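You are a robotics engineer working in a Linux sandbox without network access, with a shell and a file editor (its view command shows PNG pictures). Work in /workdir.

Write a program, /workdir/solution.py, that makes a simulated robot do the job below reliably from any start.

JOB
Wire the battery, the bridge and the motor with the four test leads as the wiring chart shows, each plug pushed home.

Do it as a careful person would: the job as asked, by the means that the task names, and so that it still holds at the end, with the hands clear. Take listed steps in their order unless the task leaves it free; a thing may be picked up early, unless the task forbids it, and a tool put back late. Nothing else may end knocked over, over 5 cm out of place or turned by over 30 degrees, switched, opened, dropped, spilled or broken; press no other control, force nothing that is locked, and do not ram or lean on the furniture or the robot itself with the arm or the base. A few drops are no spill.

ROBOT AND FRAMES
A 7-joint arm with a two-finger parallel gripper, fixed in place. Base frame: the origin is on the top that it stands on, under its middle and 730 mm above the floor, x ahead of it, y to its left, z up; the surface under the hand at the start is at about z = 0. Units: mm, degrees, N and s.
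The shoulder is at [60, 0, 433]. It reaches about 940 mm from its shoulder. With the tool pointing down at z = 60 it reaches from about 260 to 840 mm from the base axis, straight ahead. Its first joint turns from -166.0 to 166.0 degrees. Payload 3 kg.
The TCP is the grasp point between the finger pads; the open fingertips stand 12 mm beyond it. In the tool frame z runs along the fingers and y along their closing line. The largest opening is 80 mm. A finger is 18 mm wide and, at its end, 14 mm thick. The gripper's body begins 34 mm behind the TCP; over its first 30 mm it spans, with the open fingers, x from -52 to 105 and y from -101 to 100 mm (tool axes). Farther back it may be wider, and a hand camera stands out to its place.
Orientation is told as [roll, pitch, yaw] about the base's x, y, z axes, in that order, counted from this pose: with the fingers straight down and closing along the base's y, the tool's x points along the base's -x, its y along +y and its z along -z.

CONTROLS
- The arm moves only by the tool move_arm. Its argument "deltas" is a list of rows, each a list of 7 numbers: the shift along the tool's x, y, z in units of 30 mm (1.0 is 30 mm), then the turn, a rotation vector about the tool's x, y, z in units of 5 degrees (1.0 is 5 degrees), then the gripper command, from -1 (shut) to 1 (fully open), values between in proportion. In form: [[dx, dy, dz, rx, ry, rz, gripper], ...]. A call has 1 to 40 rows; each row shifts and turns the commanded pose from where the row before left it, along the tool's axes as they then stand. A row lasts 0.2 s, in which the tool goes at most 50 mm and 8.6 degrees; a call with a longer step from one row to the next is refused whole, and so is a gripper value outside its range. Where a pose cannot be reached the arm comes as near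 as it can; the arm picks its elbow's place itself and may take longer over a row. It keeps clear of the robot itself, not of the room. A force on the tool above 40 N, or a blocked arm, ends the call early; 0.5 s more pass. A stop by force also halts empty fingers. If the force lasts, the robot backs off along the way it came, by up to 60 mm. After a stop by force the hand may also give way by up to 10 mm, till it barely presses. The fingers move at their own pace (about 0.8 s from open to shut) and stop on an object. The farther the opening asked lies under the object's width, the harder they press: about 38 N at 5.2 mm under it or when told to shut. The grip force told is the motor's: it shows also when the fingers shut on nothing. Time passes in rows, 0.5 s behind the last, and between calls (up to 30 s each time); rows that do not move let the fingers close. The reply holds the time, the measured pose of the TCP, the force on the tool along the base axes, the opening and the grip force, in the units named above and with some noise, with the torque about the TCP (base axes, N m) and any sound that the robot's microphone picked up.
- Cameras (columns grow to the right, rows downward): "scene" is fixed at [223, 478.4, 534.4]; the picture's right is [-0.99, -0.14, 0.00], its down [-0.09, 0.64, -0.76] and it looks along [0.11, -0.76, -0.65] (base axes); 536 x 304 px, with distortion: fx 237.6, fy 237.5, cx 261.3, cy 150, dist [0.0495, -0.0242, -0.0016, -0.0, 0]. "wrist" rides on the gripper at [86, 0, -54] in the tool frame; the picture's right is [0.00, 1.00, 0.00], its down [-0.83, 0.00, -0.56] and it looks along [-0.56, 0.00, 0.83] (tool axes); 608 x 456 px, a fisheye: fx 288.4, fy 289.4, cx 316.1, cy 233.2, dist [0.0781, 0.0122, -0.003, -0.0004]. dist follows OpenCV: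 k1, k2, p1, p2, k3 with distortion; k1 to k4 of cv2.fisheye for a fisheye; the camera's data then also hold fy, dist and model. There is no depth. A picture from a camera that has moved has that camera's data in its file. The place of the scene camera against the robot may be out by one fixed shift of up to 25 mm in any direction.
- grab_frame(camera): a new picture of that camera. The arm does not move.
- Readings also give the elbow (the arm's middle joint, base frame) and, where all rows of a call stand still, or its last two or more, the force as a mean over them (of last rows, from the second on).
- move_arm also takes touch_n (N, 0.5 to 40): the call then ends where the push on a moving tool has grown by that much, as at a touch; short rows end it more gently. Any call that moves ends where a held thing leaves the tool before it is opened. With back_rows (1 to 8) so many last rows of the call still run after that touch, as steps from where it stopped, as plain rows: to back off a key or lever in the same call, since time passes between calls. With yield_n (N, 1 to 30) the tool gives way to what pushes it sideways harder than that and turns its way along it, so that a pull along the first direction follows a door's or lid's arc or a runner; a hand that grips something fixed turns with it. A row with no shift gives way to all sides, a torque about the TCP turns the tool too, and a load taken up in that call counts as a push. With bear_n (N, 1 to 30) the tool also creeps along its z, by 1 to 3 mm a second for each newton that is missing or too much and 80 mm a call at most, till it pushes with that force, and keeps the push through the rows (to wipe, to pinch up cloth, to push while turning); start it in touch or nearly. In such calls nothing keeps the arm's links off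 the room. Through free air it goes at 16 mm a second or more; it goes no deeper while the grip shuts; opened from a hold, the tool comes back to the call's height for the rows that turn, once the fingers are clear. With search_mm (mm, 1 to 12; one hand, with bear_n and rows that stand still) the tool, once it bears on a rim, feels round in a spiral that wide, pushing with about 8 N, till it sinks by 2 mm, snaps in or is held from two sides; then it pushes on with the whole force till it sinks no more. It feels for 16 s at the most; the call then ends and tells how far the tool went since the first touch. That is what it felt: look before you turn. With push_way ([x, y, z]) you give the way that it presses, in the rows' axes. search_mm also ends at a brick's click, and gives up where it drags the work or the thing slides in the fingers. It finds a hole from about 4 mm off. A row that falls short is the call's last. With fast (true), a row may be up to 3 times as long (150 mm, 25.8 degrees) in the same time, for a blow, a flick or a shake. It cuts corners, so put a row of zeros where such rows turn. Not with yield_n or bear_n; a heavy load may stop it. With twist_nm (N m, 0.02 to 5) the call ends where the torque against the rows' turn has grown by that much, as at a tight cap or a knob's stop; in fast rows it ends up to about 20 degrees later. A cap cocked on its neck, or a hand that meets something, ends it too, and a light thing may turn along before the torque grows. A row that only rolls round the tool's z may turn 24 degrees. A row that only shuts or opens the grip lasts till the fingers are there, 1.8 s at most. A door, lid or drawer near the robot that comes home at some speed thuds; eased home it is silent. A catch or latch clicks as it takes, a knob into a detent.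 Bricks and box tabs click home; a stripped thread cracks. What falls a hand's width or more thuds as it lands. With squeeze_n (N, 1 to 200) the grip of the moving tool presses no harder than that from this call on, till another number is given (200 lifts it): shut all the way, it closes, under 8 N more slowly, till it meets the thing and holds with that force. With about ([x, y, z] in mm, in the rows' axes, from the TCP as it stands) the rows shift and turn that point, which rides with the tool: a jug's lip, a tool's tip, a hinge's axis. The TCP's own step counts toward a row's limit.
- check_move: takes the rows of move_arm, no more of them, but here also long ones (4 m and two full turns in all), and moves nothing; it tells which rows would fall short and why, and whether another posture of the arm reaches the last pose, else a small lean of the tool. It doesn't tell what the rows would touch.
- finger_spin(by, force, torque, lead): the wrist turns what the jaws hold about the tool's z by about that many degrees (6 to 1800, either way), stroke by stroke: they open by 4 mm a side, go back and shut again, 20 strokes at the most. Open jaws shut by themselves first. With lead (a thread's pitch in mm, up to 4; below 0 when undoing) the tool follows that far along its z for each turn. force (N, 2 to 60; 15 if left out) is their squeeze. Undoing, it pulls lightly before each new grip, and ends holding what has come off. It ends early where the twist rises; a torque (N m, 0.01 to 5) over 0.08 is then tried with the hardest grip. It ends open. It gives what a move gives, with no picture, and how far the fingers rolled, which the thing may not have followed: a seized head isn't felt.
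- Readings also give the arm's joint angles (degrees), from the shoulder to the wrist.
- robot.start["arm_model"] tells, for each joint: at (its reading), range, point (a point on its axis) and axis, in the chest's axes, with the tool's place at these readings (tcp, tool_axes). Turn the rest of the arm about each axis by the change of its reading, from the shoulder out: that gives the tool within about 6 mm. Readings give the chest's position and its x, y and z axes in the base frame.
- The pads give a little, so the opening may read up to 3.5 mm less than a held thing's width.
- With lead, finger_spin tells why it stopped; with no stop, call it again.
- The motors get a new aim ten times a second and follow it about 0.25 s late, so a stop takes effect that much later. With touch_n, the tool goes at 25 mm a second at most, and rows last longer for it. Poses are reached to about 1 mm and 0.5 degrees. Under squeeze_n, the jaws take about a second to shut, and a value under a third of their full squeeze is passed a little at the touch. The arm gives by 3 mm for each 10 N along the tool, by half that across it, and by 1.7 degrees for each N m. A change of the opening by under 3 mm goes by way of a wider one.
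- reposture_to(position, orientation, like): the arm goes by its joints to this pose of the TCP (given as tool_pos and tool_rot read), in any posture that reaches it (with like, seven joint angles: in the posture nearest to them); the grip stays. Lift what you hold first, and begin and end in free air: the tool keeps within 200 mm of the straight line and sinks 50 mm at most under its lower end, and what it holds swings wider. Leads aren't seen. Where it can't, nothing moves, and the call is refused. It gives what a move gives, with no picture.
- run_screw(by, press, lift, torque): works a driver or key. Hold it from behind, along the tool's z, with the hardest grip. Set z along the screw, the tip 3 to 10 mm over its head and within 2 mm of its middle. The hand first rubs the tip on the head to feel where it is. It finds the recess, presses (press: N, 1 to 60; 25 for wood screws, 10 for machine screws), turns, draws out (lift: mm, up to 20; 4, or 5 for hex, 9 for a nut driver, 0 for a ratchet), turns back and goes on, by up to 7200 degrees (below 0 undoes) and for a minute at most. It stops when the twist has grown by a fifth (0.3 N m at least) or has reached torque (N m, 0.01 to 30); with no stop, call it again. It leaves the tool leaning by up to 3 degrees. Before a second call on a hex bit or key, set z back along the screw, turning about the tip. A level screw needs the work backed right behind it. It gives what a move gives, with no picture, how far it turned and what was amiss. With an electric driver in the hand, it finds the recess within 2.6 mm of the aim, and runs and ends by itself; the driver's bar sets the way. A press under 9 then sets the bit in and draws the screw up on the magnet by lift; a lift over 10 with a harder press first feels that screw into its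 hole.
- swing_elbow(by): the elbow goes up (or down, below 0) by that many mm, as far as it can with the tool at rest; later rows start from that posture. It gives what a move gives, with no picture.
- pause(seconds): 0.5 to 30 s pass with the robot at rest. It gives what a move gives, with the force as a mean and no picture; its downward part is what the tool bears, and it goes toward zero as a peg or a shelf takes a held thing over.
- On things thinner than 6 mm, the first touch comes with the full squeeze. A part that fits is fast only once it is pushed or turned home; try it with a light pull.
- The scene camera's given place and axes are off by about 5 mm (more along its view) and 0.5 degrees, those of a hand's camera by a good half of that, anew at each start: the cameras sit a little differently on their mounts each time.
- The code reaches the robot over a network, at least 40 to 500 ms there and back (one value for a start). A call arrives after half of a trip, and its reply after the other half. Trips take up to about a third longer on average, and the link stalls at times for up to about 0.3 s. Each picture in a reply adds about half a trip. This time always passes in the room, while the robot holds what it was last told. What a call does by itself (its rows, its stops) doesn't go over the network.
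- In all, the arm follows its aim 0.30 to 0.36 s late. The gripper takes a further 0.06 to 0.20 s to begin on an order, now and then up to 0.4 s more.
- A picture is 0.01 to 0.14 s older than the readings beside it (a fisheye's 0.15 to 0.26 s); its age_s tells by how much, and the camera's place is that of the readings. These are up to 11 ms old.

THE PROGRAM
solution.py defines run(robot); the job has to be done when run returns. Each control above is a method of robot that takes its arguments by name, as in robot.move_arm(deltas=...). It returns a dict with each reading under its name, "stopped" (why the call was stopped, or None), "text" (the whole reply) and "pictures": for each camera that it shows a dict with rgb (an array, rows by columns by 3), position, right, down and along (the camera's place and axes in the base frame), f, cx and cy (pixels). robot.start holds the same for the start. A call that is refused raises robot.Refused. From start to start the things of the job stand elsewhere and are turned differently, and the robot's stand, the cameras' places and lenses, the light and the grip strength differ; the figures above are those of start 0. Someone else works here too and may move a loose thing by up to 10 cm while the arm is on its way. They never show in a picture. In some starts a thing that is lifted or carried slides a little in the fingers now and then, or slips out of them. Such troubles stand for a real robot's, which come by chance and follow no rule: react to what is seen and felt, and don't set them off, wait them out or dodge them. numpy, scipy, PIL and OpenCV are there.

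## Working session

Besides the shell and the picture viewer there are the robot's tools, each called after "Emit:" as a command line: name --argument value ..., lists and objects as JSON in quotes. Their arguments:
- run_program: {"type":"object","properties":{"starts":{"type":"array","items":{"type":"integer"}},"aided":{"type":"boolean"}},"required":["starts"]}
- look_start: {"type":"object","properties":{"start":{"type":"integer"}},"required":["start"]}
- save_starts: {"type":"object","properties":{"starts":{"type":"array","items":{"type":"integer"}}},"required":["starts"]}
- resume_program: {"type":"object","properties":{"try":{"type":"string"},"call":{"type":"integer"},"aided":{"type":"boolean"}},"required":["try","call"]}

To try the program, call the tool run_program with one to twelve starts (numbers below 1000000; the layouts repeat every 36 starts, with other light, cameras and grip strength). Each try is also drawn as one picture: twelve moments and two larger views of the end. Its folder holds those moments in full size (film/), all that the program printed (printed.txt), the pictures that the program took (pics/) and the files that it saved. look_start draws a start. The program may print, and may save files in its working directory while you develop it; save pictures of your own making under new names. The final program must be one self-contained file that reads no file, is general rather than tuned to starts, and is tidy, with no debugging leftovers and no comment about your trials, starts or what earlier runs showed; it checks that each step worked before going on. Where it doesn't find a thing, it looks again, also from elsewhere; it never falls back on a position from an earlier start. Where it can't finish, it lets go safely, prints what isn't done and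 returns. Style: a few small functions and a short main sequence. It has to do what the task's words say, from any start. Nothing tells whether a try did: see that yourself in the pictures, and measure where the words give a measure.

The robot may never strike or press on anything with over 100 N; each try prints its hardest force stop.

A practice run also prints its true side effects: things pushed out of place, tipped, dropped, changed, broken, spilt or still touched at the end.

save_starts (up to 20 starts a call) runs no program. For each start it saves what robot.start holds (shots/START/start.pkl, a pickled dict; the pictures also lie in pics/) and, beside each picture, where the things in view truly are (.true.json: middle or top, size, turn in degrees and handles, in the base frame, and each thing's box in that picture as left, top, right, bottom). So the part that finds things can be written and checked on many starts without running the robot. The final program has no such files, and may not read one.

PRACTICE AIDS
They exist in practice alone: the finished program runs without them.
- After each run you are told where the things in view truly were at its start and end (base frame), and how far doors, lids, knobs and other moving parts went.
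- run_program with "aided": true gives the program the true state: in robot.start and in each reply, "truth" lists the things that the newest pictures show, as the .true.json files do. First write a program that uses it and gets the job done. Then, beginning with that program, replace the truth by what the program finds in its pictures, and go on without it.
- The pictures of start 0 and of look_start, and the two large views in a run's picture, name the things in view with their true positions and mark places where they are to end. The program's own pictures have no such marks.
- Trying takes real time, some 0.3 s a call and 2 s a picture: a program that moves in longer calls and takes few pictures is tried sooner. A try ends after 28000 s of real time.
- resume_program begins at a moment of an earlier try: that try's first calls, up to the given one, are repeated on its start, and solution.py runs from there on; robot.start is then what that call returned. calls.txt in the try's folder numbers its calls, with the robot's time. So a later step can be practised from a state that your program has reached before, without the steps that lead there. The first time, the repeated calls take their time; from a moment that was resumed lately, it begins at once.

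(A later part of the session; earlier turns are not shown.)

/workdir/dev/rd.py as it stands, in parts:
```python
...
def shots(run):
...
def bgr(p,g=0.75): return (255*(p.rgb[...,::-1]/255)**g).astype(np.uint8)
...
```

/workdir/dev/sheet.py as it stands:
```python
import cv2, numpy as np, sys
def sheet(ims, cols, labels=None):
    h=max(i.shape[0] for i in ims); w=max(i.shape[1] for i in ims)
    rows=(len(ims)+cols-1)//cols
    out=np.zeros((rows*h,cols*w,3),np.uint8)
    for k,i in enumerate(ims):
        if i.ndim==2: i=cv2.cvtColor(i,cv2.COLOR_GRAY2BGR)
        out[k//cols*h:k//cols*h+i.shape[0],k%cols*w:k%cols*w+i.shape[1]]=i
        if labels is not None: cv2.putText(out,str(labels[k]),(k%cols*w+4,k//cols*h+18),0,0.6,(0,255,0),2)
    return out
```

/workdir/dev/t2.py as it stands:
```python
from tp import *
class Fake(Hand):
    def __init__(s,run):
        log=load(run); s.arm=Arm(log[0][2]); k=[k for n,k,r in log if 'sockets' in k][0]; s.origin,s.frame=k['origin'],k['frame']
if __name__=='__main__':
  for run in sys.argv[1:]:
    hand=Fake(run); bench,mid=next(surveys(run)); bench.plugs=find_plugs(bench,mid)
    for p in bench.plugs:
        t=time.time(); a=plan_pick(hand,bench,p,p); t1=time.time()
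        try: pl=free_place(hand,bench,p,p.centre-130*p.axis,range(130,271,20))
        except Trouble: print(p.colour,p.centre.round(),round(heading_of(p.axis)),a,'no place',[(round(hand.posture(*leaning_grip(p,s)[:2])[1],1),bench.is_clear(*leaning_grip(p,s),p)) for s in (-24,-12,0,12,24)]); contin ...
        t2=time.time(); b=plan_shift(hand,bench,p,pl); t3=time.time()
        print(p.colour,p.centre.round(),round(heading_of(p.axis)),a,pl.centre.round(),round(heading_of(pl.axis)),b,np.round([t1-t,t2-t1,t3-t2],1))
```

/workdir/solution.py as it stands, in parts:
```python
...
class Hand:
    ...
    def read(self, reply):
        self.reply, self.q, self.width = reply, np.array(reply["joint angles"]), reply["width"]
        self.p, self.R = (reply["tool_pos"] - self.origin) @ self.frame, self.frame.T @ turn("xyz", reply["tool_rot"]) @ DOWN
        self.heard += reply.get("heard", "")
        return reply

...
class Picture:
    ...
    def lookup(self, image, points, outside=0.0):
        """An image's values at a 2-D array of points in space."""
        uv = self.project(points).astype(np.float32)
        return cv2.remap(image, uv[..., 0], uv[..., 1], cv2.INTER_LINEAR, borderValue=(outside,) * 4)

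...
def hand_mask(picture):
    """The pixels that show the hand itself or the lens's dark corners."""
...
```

View /workdir/dev/a.png

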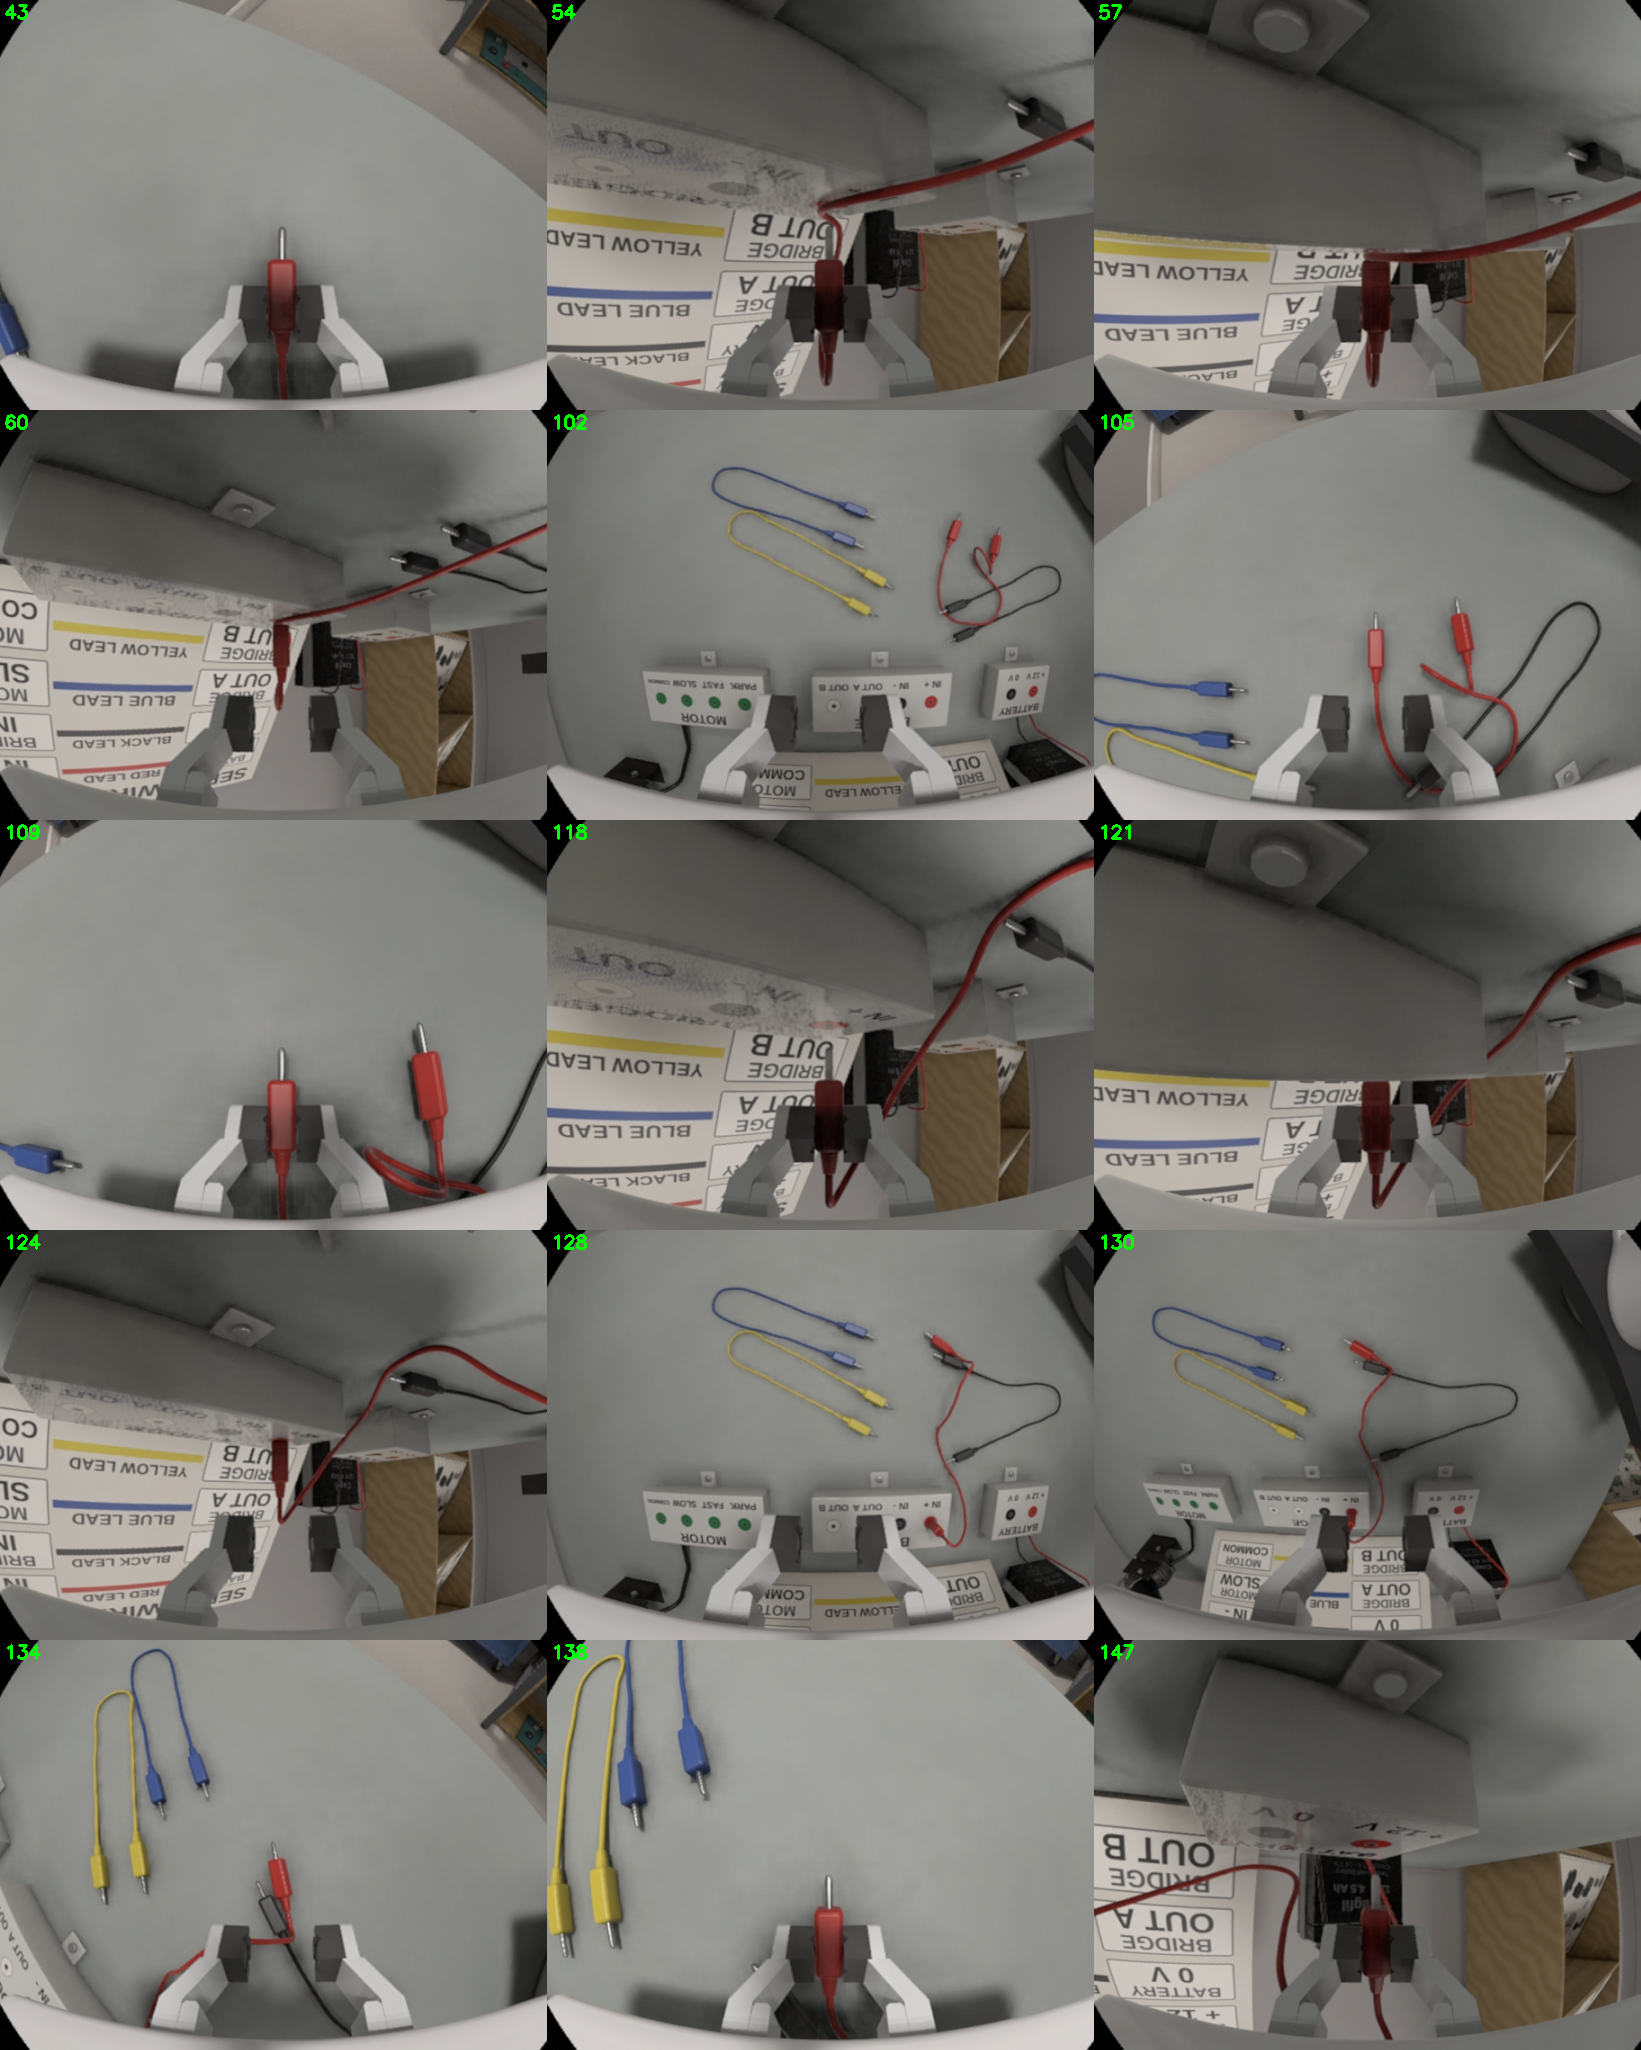

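```bash
cd /workdir/dev; grep -l search_mm ../runs/*/solution.py | head -20; cat > top.py <<'E'
from rd import *
# rectified top views of the row at the first survey before given sockets
tiles=[];lab=[]
for run in sys.argv[2:]:
    P={p.i:p for p in shots(run)}; tr=open(f'/workdir/runs/{run}/trace.txt').read().split('\n')
    for s in sys.argv[1].split(','):
        ks=[k for k,l in enumerate(tr) if l=='== '+s]
        g=[int(l.split()[0]) for l in tr[ks[0]:ks[0]+12] if 'grab_frame' in l][:2] if ks else []
        if not g: tiles.append(np.zeros((180,450,3),np.uint8)); lab.append(''); continue
        x0={'0 V':-40,'OUT B':200,'COMMON':260,'IN-':-40,'OUT A':100}[s]
        x,y=np.meshgrid(np.arange(x0,x0+300,2/3),np.arange(60,-60,-2/3)); pts=np.stack([x,y,0*x+40],-1)
        p=min((P[i] for i in g),key=lambda p:p.lookup(hand_mask(p).astype(np.float32),pts).mean())
        tiles.append(p.lookup(bgr(p),pts)); lab.append(run[9:]+'/'+str(p.i))
cv2.imwrite('a.png',sheet(tiles,4,lab))
E
python top.py '0 V,OUT B' $(cd ../runs; ls -d 015_*)
```

```text
../runs/009_start0/solution.py
../runs/009_start19/solution.py
../runs/009_start7/solution.py
../runs/014_start0/solution.py
../runs/014_start13/solution.py
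../runs/014_start19/solution.py
../runs/014_start28/solution.py
../runs/014_start4/solution.py
../runs/014_start9/solution.py
```

View /workdir/dev/a.png

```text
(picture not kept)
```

```bash
cd /workdir/dev; python inh.py 015_start28 015_start19 015_start13 015_start21 2>&1 | cut -c1-150
```

```text
015_start28 mount [-0.9  0.1  0.7  0.1  0.1 -0.1] socket err [-0.1  0.7 12.1] [0.9 0.2 0.2]

  24:red z15.7 s10.4 n9.7 t90 -> s9.8 n8.9 y0.2 t1 h-50 e[ 1.1 -0.9] 13.2 
  99:red z16.0 s9.5 n8.0 t84 -> s9.8 n7.7 y0.2 t1 h-50 e[ 4.1 -0.6] -1.1 snap 
  127:red z15.9 s10.2 n9.9 t89 -> s10.1 n9.9 y0.6 t1 h-80 e[0.8 0.6] -0.1 snap 
  174:bla z15.8 s11.3 n9.8 t90 -> s11.7 n8.5 y-0.5 t4 h-50 e[1.9 1.2] 14.3 
  206:bla z16.4 s9.4 n10.4 t91 -> s10.2 n10.1 y-0.4 t1 h-80 e[1.1 2. ] -1.0 snap 
  273:blu z15.9 s10.2 n9.9 t90 -> s10.9 n9.4 y0.2 t1 h-60 e[1.  0.3] -1.0 snap 
  300:blu z16.2 s10.9 n10.2 t90 -> s10.8 n9.7 y-0.3 t1 h-90 e[ 1.4 -1.4] -0.0 snap 
  326:yel z16.9 s10.8 n10.9 t90 -> s11.6 n9.5 y-0.2 t6 h-50 e[2.  0.2] 14.2 
  380:yel z16.3 s9.6 n10.3 t89 -> s10.1 n9.5 y-0.4 t2 h-50 e[ 1.1 -0.9] 12.5 
  410:yel z16.2 s12.2 n10.2 t90 -> s11.2 n10.4 y0.2 t1 h-90 e[-0.  -1.4] 0.9 snap
015_start19 mount [ 1.2 -1.2 -0.9  0.1 -0.2  0.1] socket err [ 0.  -0.1 12. ] [0.1 0.7 0.2]

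  27:red z16.5 s9.7 n10.5 t90 -> s10.5 n9.9 y0.4 t1 h-50 e[ 0.5 -0.6] 0.1 snap 
  58:red z16.2 s11.3 n10.2 t90 -> s11.6 n9.8 y0.1 t1 h-70 e[ 1.9 -0.7] 0.5 snap 
  86:bla z17.1 s9.6 n11.1 t90 -> s9.5 n10.5 y-0.4 t1 h-50 e[0.6 0.8] -1.2 snap 
  116:bla z16.1 s11.3 n10.1 t90 -> s10.5 n9.3 y-0.3 t1 h-80 e[1.2 0.8] -0.1 snap 
  144:blu z15.1 s10.2 n9.1 t89 -> s10.5 n9.4 y-0.4 t1 h-50 e[-0.1  1.4] -1.1 snap 
  171:blu z16.5 s9.3 n10.5 t90 -> s9.5 n10.0 y0.3 t1 h-90 e[-0. -0.] -1.4 snap 
  197:yel z15.4 s11.0 n9.4 t90 -> s10.0 n9.3 y-0.1 t1 h-50 e[ 0. -0.] -0.7 snap 
  224:yel z16.5 s8.5 n10.5 t90 -> s9.1 n10.6 y0.1 t0 h-90 e[-0.5 -0.8] 3.0 -> s14.1 n10.8 y0.1 t5 h-90 e[-0. -1.] 16.9 
  393:red z15.4 s9.3 n9.4 t90 -> s9.4 n9.7 y0.5 t0 h-90 e[ 1. -0.] -1.4 snap -> s12.6 n10.2 y-0.0 t0 h-90 e[0. 1.] 2.1 snap -> s12.6 n11.3 y-0.1 t0 h-
015_start13 mount [ 1.9  1.2 -1.3  0.1 -0.2 -0.2] socket err [ 1.   0.4 13.2] [0.7 0.4 0.2]

  43:red z15.9 s10.0 n9.9 t91 -> s10.5 n9.3 y0.2 t1 h-50 e[ 0.1 -1. ] 3.6 snap 
  109:red z16.3 s9.7 n10.4 t90 -> s10.5 n10.4 y0.3 t0 h-50 e[ 0.1 -1. ] 0.4 snap 
  138:red z19.8 s7.0 n10.8 t100 -> s6.9 n10.8 y0.4 t16 h-60 e[-1.4 -2.5] 10.2 
  197:red z18.2 s9.7 n12.2 t90 -> s9.8 n12.1 y0.9 t2 h-60 e[-0.4 -2.2] 13.9 
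  257:red z19.0 s2.3 n13.0 t89 
  291:red z15.9 s3.5 n8.9 t90 
  319:bla z15.6 s10.9 n9.6 t90 -> s11.2 n8.7 y0.2 t5 h-50 e[ 1.1 -0.9] 15.4 
  352:bla z16.4 s11.0 n10.4 t90 -> s11.3 n9.6 y0.4 t5 h-80 e[ 0.9 -3. ] 15.2 
  383:blu z16.0 s10.9 n10.0 t90 -> s10.8 n8.8 y0.1 t5 h-50 e[ 1.1 -0.9] 14.5 
  413:blu z15.9 s10.1 n9.9 t91 -> s11.0 n9.4 y0.6 t1 h-90 e[ 1.4 -1.4] 0.8 snap 
  439:yel z16.2 s11.2 n10.2 t90 -> s10.2 n10.2 y0.5 t1 h-50 e[ 0.1 -1. ] 0.4 snap 
  466:yel z15.9 s8.4 n9.9 t90 -> s9.6 n10.5 y-0.3 t3 h-90 e[ 0.7 -0.7] -0.1 snap
015_start21 mount [ 1.4  0.1 -4.1  0.2 -0.  -0.3] socket err [-0.1  0.2 12.4] [0.4 0.3 0.2]

  42:red z15.3 s9.4 n9.3 t90 -> s9.3 n9.3 y0.2 t0 h-50 e[ 0. -0.] -0.9 snap 
  91:red z16.7 s9.6 n8.7 t82 -> s8.7 n8.6 y0.5 t7 h-50 e[ 3.1 -0.7] 3.2 
  143:bla z15.2 s10.4 n9.2 t90 -> s11.2 n8.9 y-0.2 t0 h-50 e[ 1.1 -0.9] 3.1 snap 
  186:bla z15.9 s11.0 n9.9 t90 -> s11.3 n9.7 y0.2 t0 h-50 e[ 0.1 -1. ] 0.5 snap 
  279:blu z16.1 s10.2 n10.1 t90 -> s11.0 n9.7 y0.2 t0 h-50 e[1.  0.1] -0.1 snap 
  306:blu z16.3 s10.5 n10.3 t90 -> s12.5 n10.7 y0.2 t5 h-90 e[-0.  0.] 1.4 snap 
  335:yel z16.0 s11.6 n10.0 t90 -> s12.0 n10.4 y-0.5 t1 h-50 e[-0.1  1. ] 0.8 snap 
  363:yel z16.3 s10.2 n10.3 t90 -> s9.7 n10.9 y0.1 t1 h-80 e[-0.8 -0.6] -0.2 snap 
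  391:bla z16.4 s11.5 n10.4 t89 -> s11.6 n10.8 y-0.4 t4 h-70 e[0.5 1.3] 14.5 
  437:bla z16.6 s11.2 n10.6 t90 -> s10.8 n12.2 y-0.6 t3 h-50 e[-2.1  0.8] 2.4 snap 
  509:bla z17.3 s10.2 n11.3 t90 -> s10.6 n11.9 y-0.1 t1 h-70 e[-0.8  1.8] -0.0 snap
```

```bash
cd /workdir/dev; for r in 015_start28 015_start34 015_start21 015_start13 015_start0 015_start9 015_start19; do echo $r; grep -B2 -E "TROUBLE (something|the fingers|the plug slip)" ../runs/$r/trace.txt | grep -v '^--' | sed -E 's/q\[[^]]*\]//; s/stopped in row/stop/' | cut -c1-135; done; cat reach.py
```

```text
015_start28
230 428.1 move5  [320.7,526.4,38.5] [0.1,0.1,45.5] F[0.9,-0.1,-0.4] w30.5/0   
231 431.1 move11 {'touch_n': 5} [321.6,527.6,19.0] [0.4,0.0,45.4] F[0.2,0.0,1.5] w30.5/0  stop 11: the force on the tool changed by as 
TROUBLE something is in the fingers' way
241 452.8 move5  [318.7,528.4,39.2] [0.1,0.1,45.3] F[-0.3,0.8,0.7] w30.5/0   
242 455.7 move11 {'touch_n': 5} [318.5,529.1,19.1] [0.2,0.1,45.3] F[0.2,0.4,2.0] w30.5/0  stop 11: the force on the tool changed by as 
TROUBLE something is in the fingers' way
015_start34
128 247.8 move5  [113.5,-442.1,41.1] [0.0,45.0,-12.5] F[-0.3,-0.7,-0.5] w22.4/0   
129 250.3 move10 {'touch_n': 5} [114.6,-441.6,24.2] [-0.1,45.0,-12.6] F[0.6,-0.5,0.8] w22.2/0  stop 9: the force on the tool changed by
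TROUBLE something is in the fingers' way
015_start21
214 467.2 move10 {'touch_n': 5} [372.1,-356.8,17.9] [0.4,45.0,14.4] F[-0.7,0.6,2.7] w22.5/0  stop 10: the force on the tool changed by 
215 468.7 move2  [372.2,-356.7,18.1] [0.4,45.0,14.4] F[-0.5,0.6,1.3] w15.5/23   {'mean force': [-0.27, 0.65, 1.29]}
TROUBLE the fingers did not close on the plug
227 493.6 move10 {'touch_n': 5} [370.9,-357.3,18.1] [0.2,45.1,11.9] F[-0.8,0.2,2.8] w21.9/0  stop 10: the force on the tool changed by 
228 495.1 move2  [371.0,-357.3,18.4] [0.2,45.0,11.9] F[0.8,-0.8,1.9] w15.7/23   {'mean force': [-0.35, 0.45, 1.59]}
TROUBLE the fingers did not close on the plug
239 522.0 move10 {'touch_n': 5} [370.2,-356.6,15.7] [0.1,45.0,25.0] F[-0.5,-0.3,0.0] w26.8/0   
240 523.6 move2  [370.2,-356.6,15.8] [0.2,45.0,25.0] F[-0.4,0.2,1.0] w16.0/23   {'mean force': [0.11, -0.13, 0.55]}
TROUBLE the fingers did not close on the plug
252 548.8 move10 {'touch_n': 5} [370.4,-354.3,17.9] [0.5,45.0,11.5] F[0.2,0.2,1.7] w21.4/0  stop 10: the force on the tool changed by a
253 550.5 move2  [370.5,-353.9,17.7] [0.7,45.0,11.7] F[-0.5,1.1,3.9] w15.4/23   {'mean force': [-0.97, 1.11, 2.79]}
TROUBLE the fingers did not close on the plug
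265 575.5 move10 {'touch_n': 5} [369.3,-353.6,17.9] [0.3,44.9,9.3] F[-0.1,-0.4,2.4] w22.7/0  stop 10: the force on the tool changed by 
266 577.1 move2  [369.4,-353.5,18.1] [0.3,44.9,9.3] F[0.5,1.0,0.3] w15.8/23   {'mean force': [-0.33, 0.16, 1.48]}
TROUBLE the fingers did not close on the plug
015_start13
277 561.1 move11 {'touch_n': 5} [423.6,-159.5,15.9] [0.0,0.2,-15.4] F[1.0,0.0,1.9] w22.3/0  stop 11: the force on the tool changed by a
278 562.4 move2  [423.6,-159.5,16.3] [0.0,0.2,-15.4] F[-0.1,0.5,1.2] w15.1/26   {'mean force': [0.18, 0.1, 1.56]}
TROUBLE the fingers did not close on the plug
015_start0
015_start9
015_start19
256 505.2 move10  [352.6,-414.9,109.1] [0.3,-44.9,39.9] F[-0.2,-0.8,0.6] w0.1/21   
257 506.2 move1  [353.4,-415.4,128.6] [0.2,-44.9,39.9] F[0.7,-0.5,-0.5] w0.1/21   
TROUBLE the plug slipped out
from t2 import *
hand=Fake('014_start0'); hand.frame=np.eye(3)
X=dict(zip(SOCKETS,[0,42,168,210,252,294,408,450,492,534]))
held=np.array([-1.4,0,12.6])
for by in (-180,-390):
    hand.origin=np.array([222,-by,0.])
    print('base',by, list(range(-140,-39,10)))
    for s in ('+12 V','0 V','IN+','IN-','OUT A','OUT B','SLOW','COMMON'):
        row=[]
        for h in range(-140,-39,10):
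            R=facing(h,-45); p=np.array([X[s],0,55.])-R@held
            q,st=hand.posture(p,R); q2,st2=hand.posture(p+75*UP-45*R[:,2]*[1,1,0],R)
            row.append(f'{min(st,9):.1f}/{min(st2,9):.1f}({q[3]:.0f},{q[5]:.0f})')
        print(f'{s:6}',*row)
hand=Fake('014_start9')
for lens,lean in (((60,-270,340),8),((240,-140,340),28)):
    R=facing(-90,lean); print(hand.posture(lens-R@LENS,R))
```

```bash
cd /workdir/dev; python -c "
from rd import *
T=[];lab=[]
for run,ids in (('015_start28',(229,240)),('015_start34',(127,)),('015_start21',(212,213,237)),('015_start13',(275,)),('015_start19',range(246,256))):
    for p in shots(run):
        if p.i in ids: T.append(cv2.resize(bgr(p),None,fx=.75,fy=.75,interpolation=cv2.INTER_AREA)); lab.append(run[9:]+'/'+str(p.i))
cv2.imwrite('a.png',sheet(T,4,lab))
"; sed -n '/^243 /,/^258 /p' ../runs/015_start19/trace.txt | sed -E 's/q\[[^]]*\]//' | cut -c1-170; cat t2.py
```

```text
243 482.6 move7  [306.1,-249.7,98.8] [0.2,-44.9,20.2] F[-0.2,0.9,0.2] w22.4/0   
244 grab_frame {'camera': 'wrist'} taken
hscore 0.67
height +12 V -0.09901730371613837 0.0
245 485.2 move7  [278.3,-259.1,184.7] [0.2,-44.9,20.2] F[-0.5,-0.3,-0.7] w22.4/0   
== 0 V
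246 486.4 repo  [272.0,-284.6,183.8] [0.2,-44.9,10.0] F[-0.3,0.3,-0.2] w22.4/0   
247 488.6 move7  [302.9,-278.4,98.1] [0.1,-44.9,10.2] F[-0.2,0.2,-0.3] w22.4/0   
248 grab_frame {'camera': 'wrist'} taken
hscore 0.65
height 0 V -0.34901730371613837 -0.1
249 491.2 move7  [273.7,-284.1,184.0] [0.1,-44.8,10.1] F[-0.1,-0.3,0.4] w22.4/0   
== IN+
250 493.4 repo  [297.1,-462.8,184.0] [0.0,-45.0,40.4] F[0.0,0.5,0.9] w22.4/0   
251 495.6 move7  [321.6,-441.3,98.3] [-0.1,-45.0,40.4] F[0.5,-0.1,-0.3] w22.4/0   
252 grab_frame {'camera': 'wrist'} taken
hscore 0.65
height IN+ 2.6509826962838616 -0.1
253 497.1 move2  [321.6,-441.3,98.5] [-0.1,-44.9,40.3] F[0.7,-0.1,0.1] w30.5/0   {'mean force': [-0.05, -0.23, 0.08]}
254 500.8 move20 {'touch_n': 10} [352.9,-415.2,80.0] [-0.5,-44.9,40.4] F[-1.8,-0.5,1.5] w30.4/0  stopped in row 15: the force on the tool changed by as much as was ask {'
255 502.4 move2  [353.4,-416.2,79.2] [0.1,-44.9,40.0] F[-1.0,-0.1,0.4] w0.1/22   {'mean force': [-0.12, 0.1, 0.56]}
256 505.2 move10  [352.6,-414.9,109.1] [0.3,-44.9,39.9] F[-0.2,-0.8,0.6] w0.1/21   
257 506.2 move1  [353.4,-415.4,128.6] [0.2,-44.9,39.9] F[0.7,-0.5,-0.5] w0.1/21   
TROUBLE the plug slipped out
258 507.8 move2  [353.5,-415.4,128.5] [0.2,-44.9,39.9] F[0.5,1.1,0.8] w29.9/0   {'mean force': [-0.21, 0.27, 0.04]}
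from tp import *
class Fake(Hand):
    def __init__(s,run):
        log=load(run); s.arm=Arm(log[0][2]); k=[k for n,k,r in log if 'sockets' in k][0]; s.origin,s.frame=k['origin'],k['frame']
if __name__=='__main__':
  for run in sys.argv[1:]:
    hand=Fake(run); bench,mid=next(surveys(run)); bench.plugs=find_plugs(bench,mid)
    for p in bench.plugs:
        t=time.time(); a=plan_pick(hand,bench,p,p); t1=time.time()
        try: pl=free_place(hand,bench,p,p.centre-130*p.axis,range(130,271,20))
        except Trouble: print(p.colour,p.centre.round(),round(heading_of(p.axis)),a,'no place',[(round(hand.posture(*leaning_grip(p,s)[:2])[1],1),bench.is_clear(*leaning_grip(p,s),p)) for s in (-24,-12,0,12,24)]); continue
        t2=time.time(); b=plan_shift(hand,bench,p,pl); t3=time.time()
        print(p.colour,p.centre.round(),round(heading_of(p.axis)),a,pl.centre.round(),round(heading_of(pl.axis)),b,np.round([t1-t,t2-t1,t3-t2],1))
```

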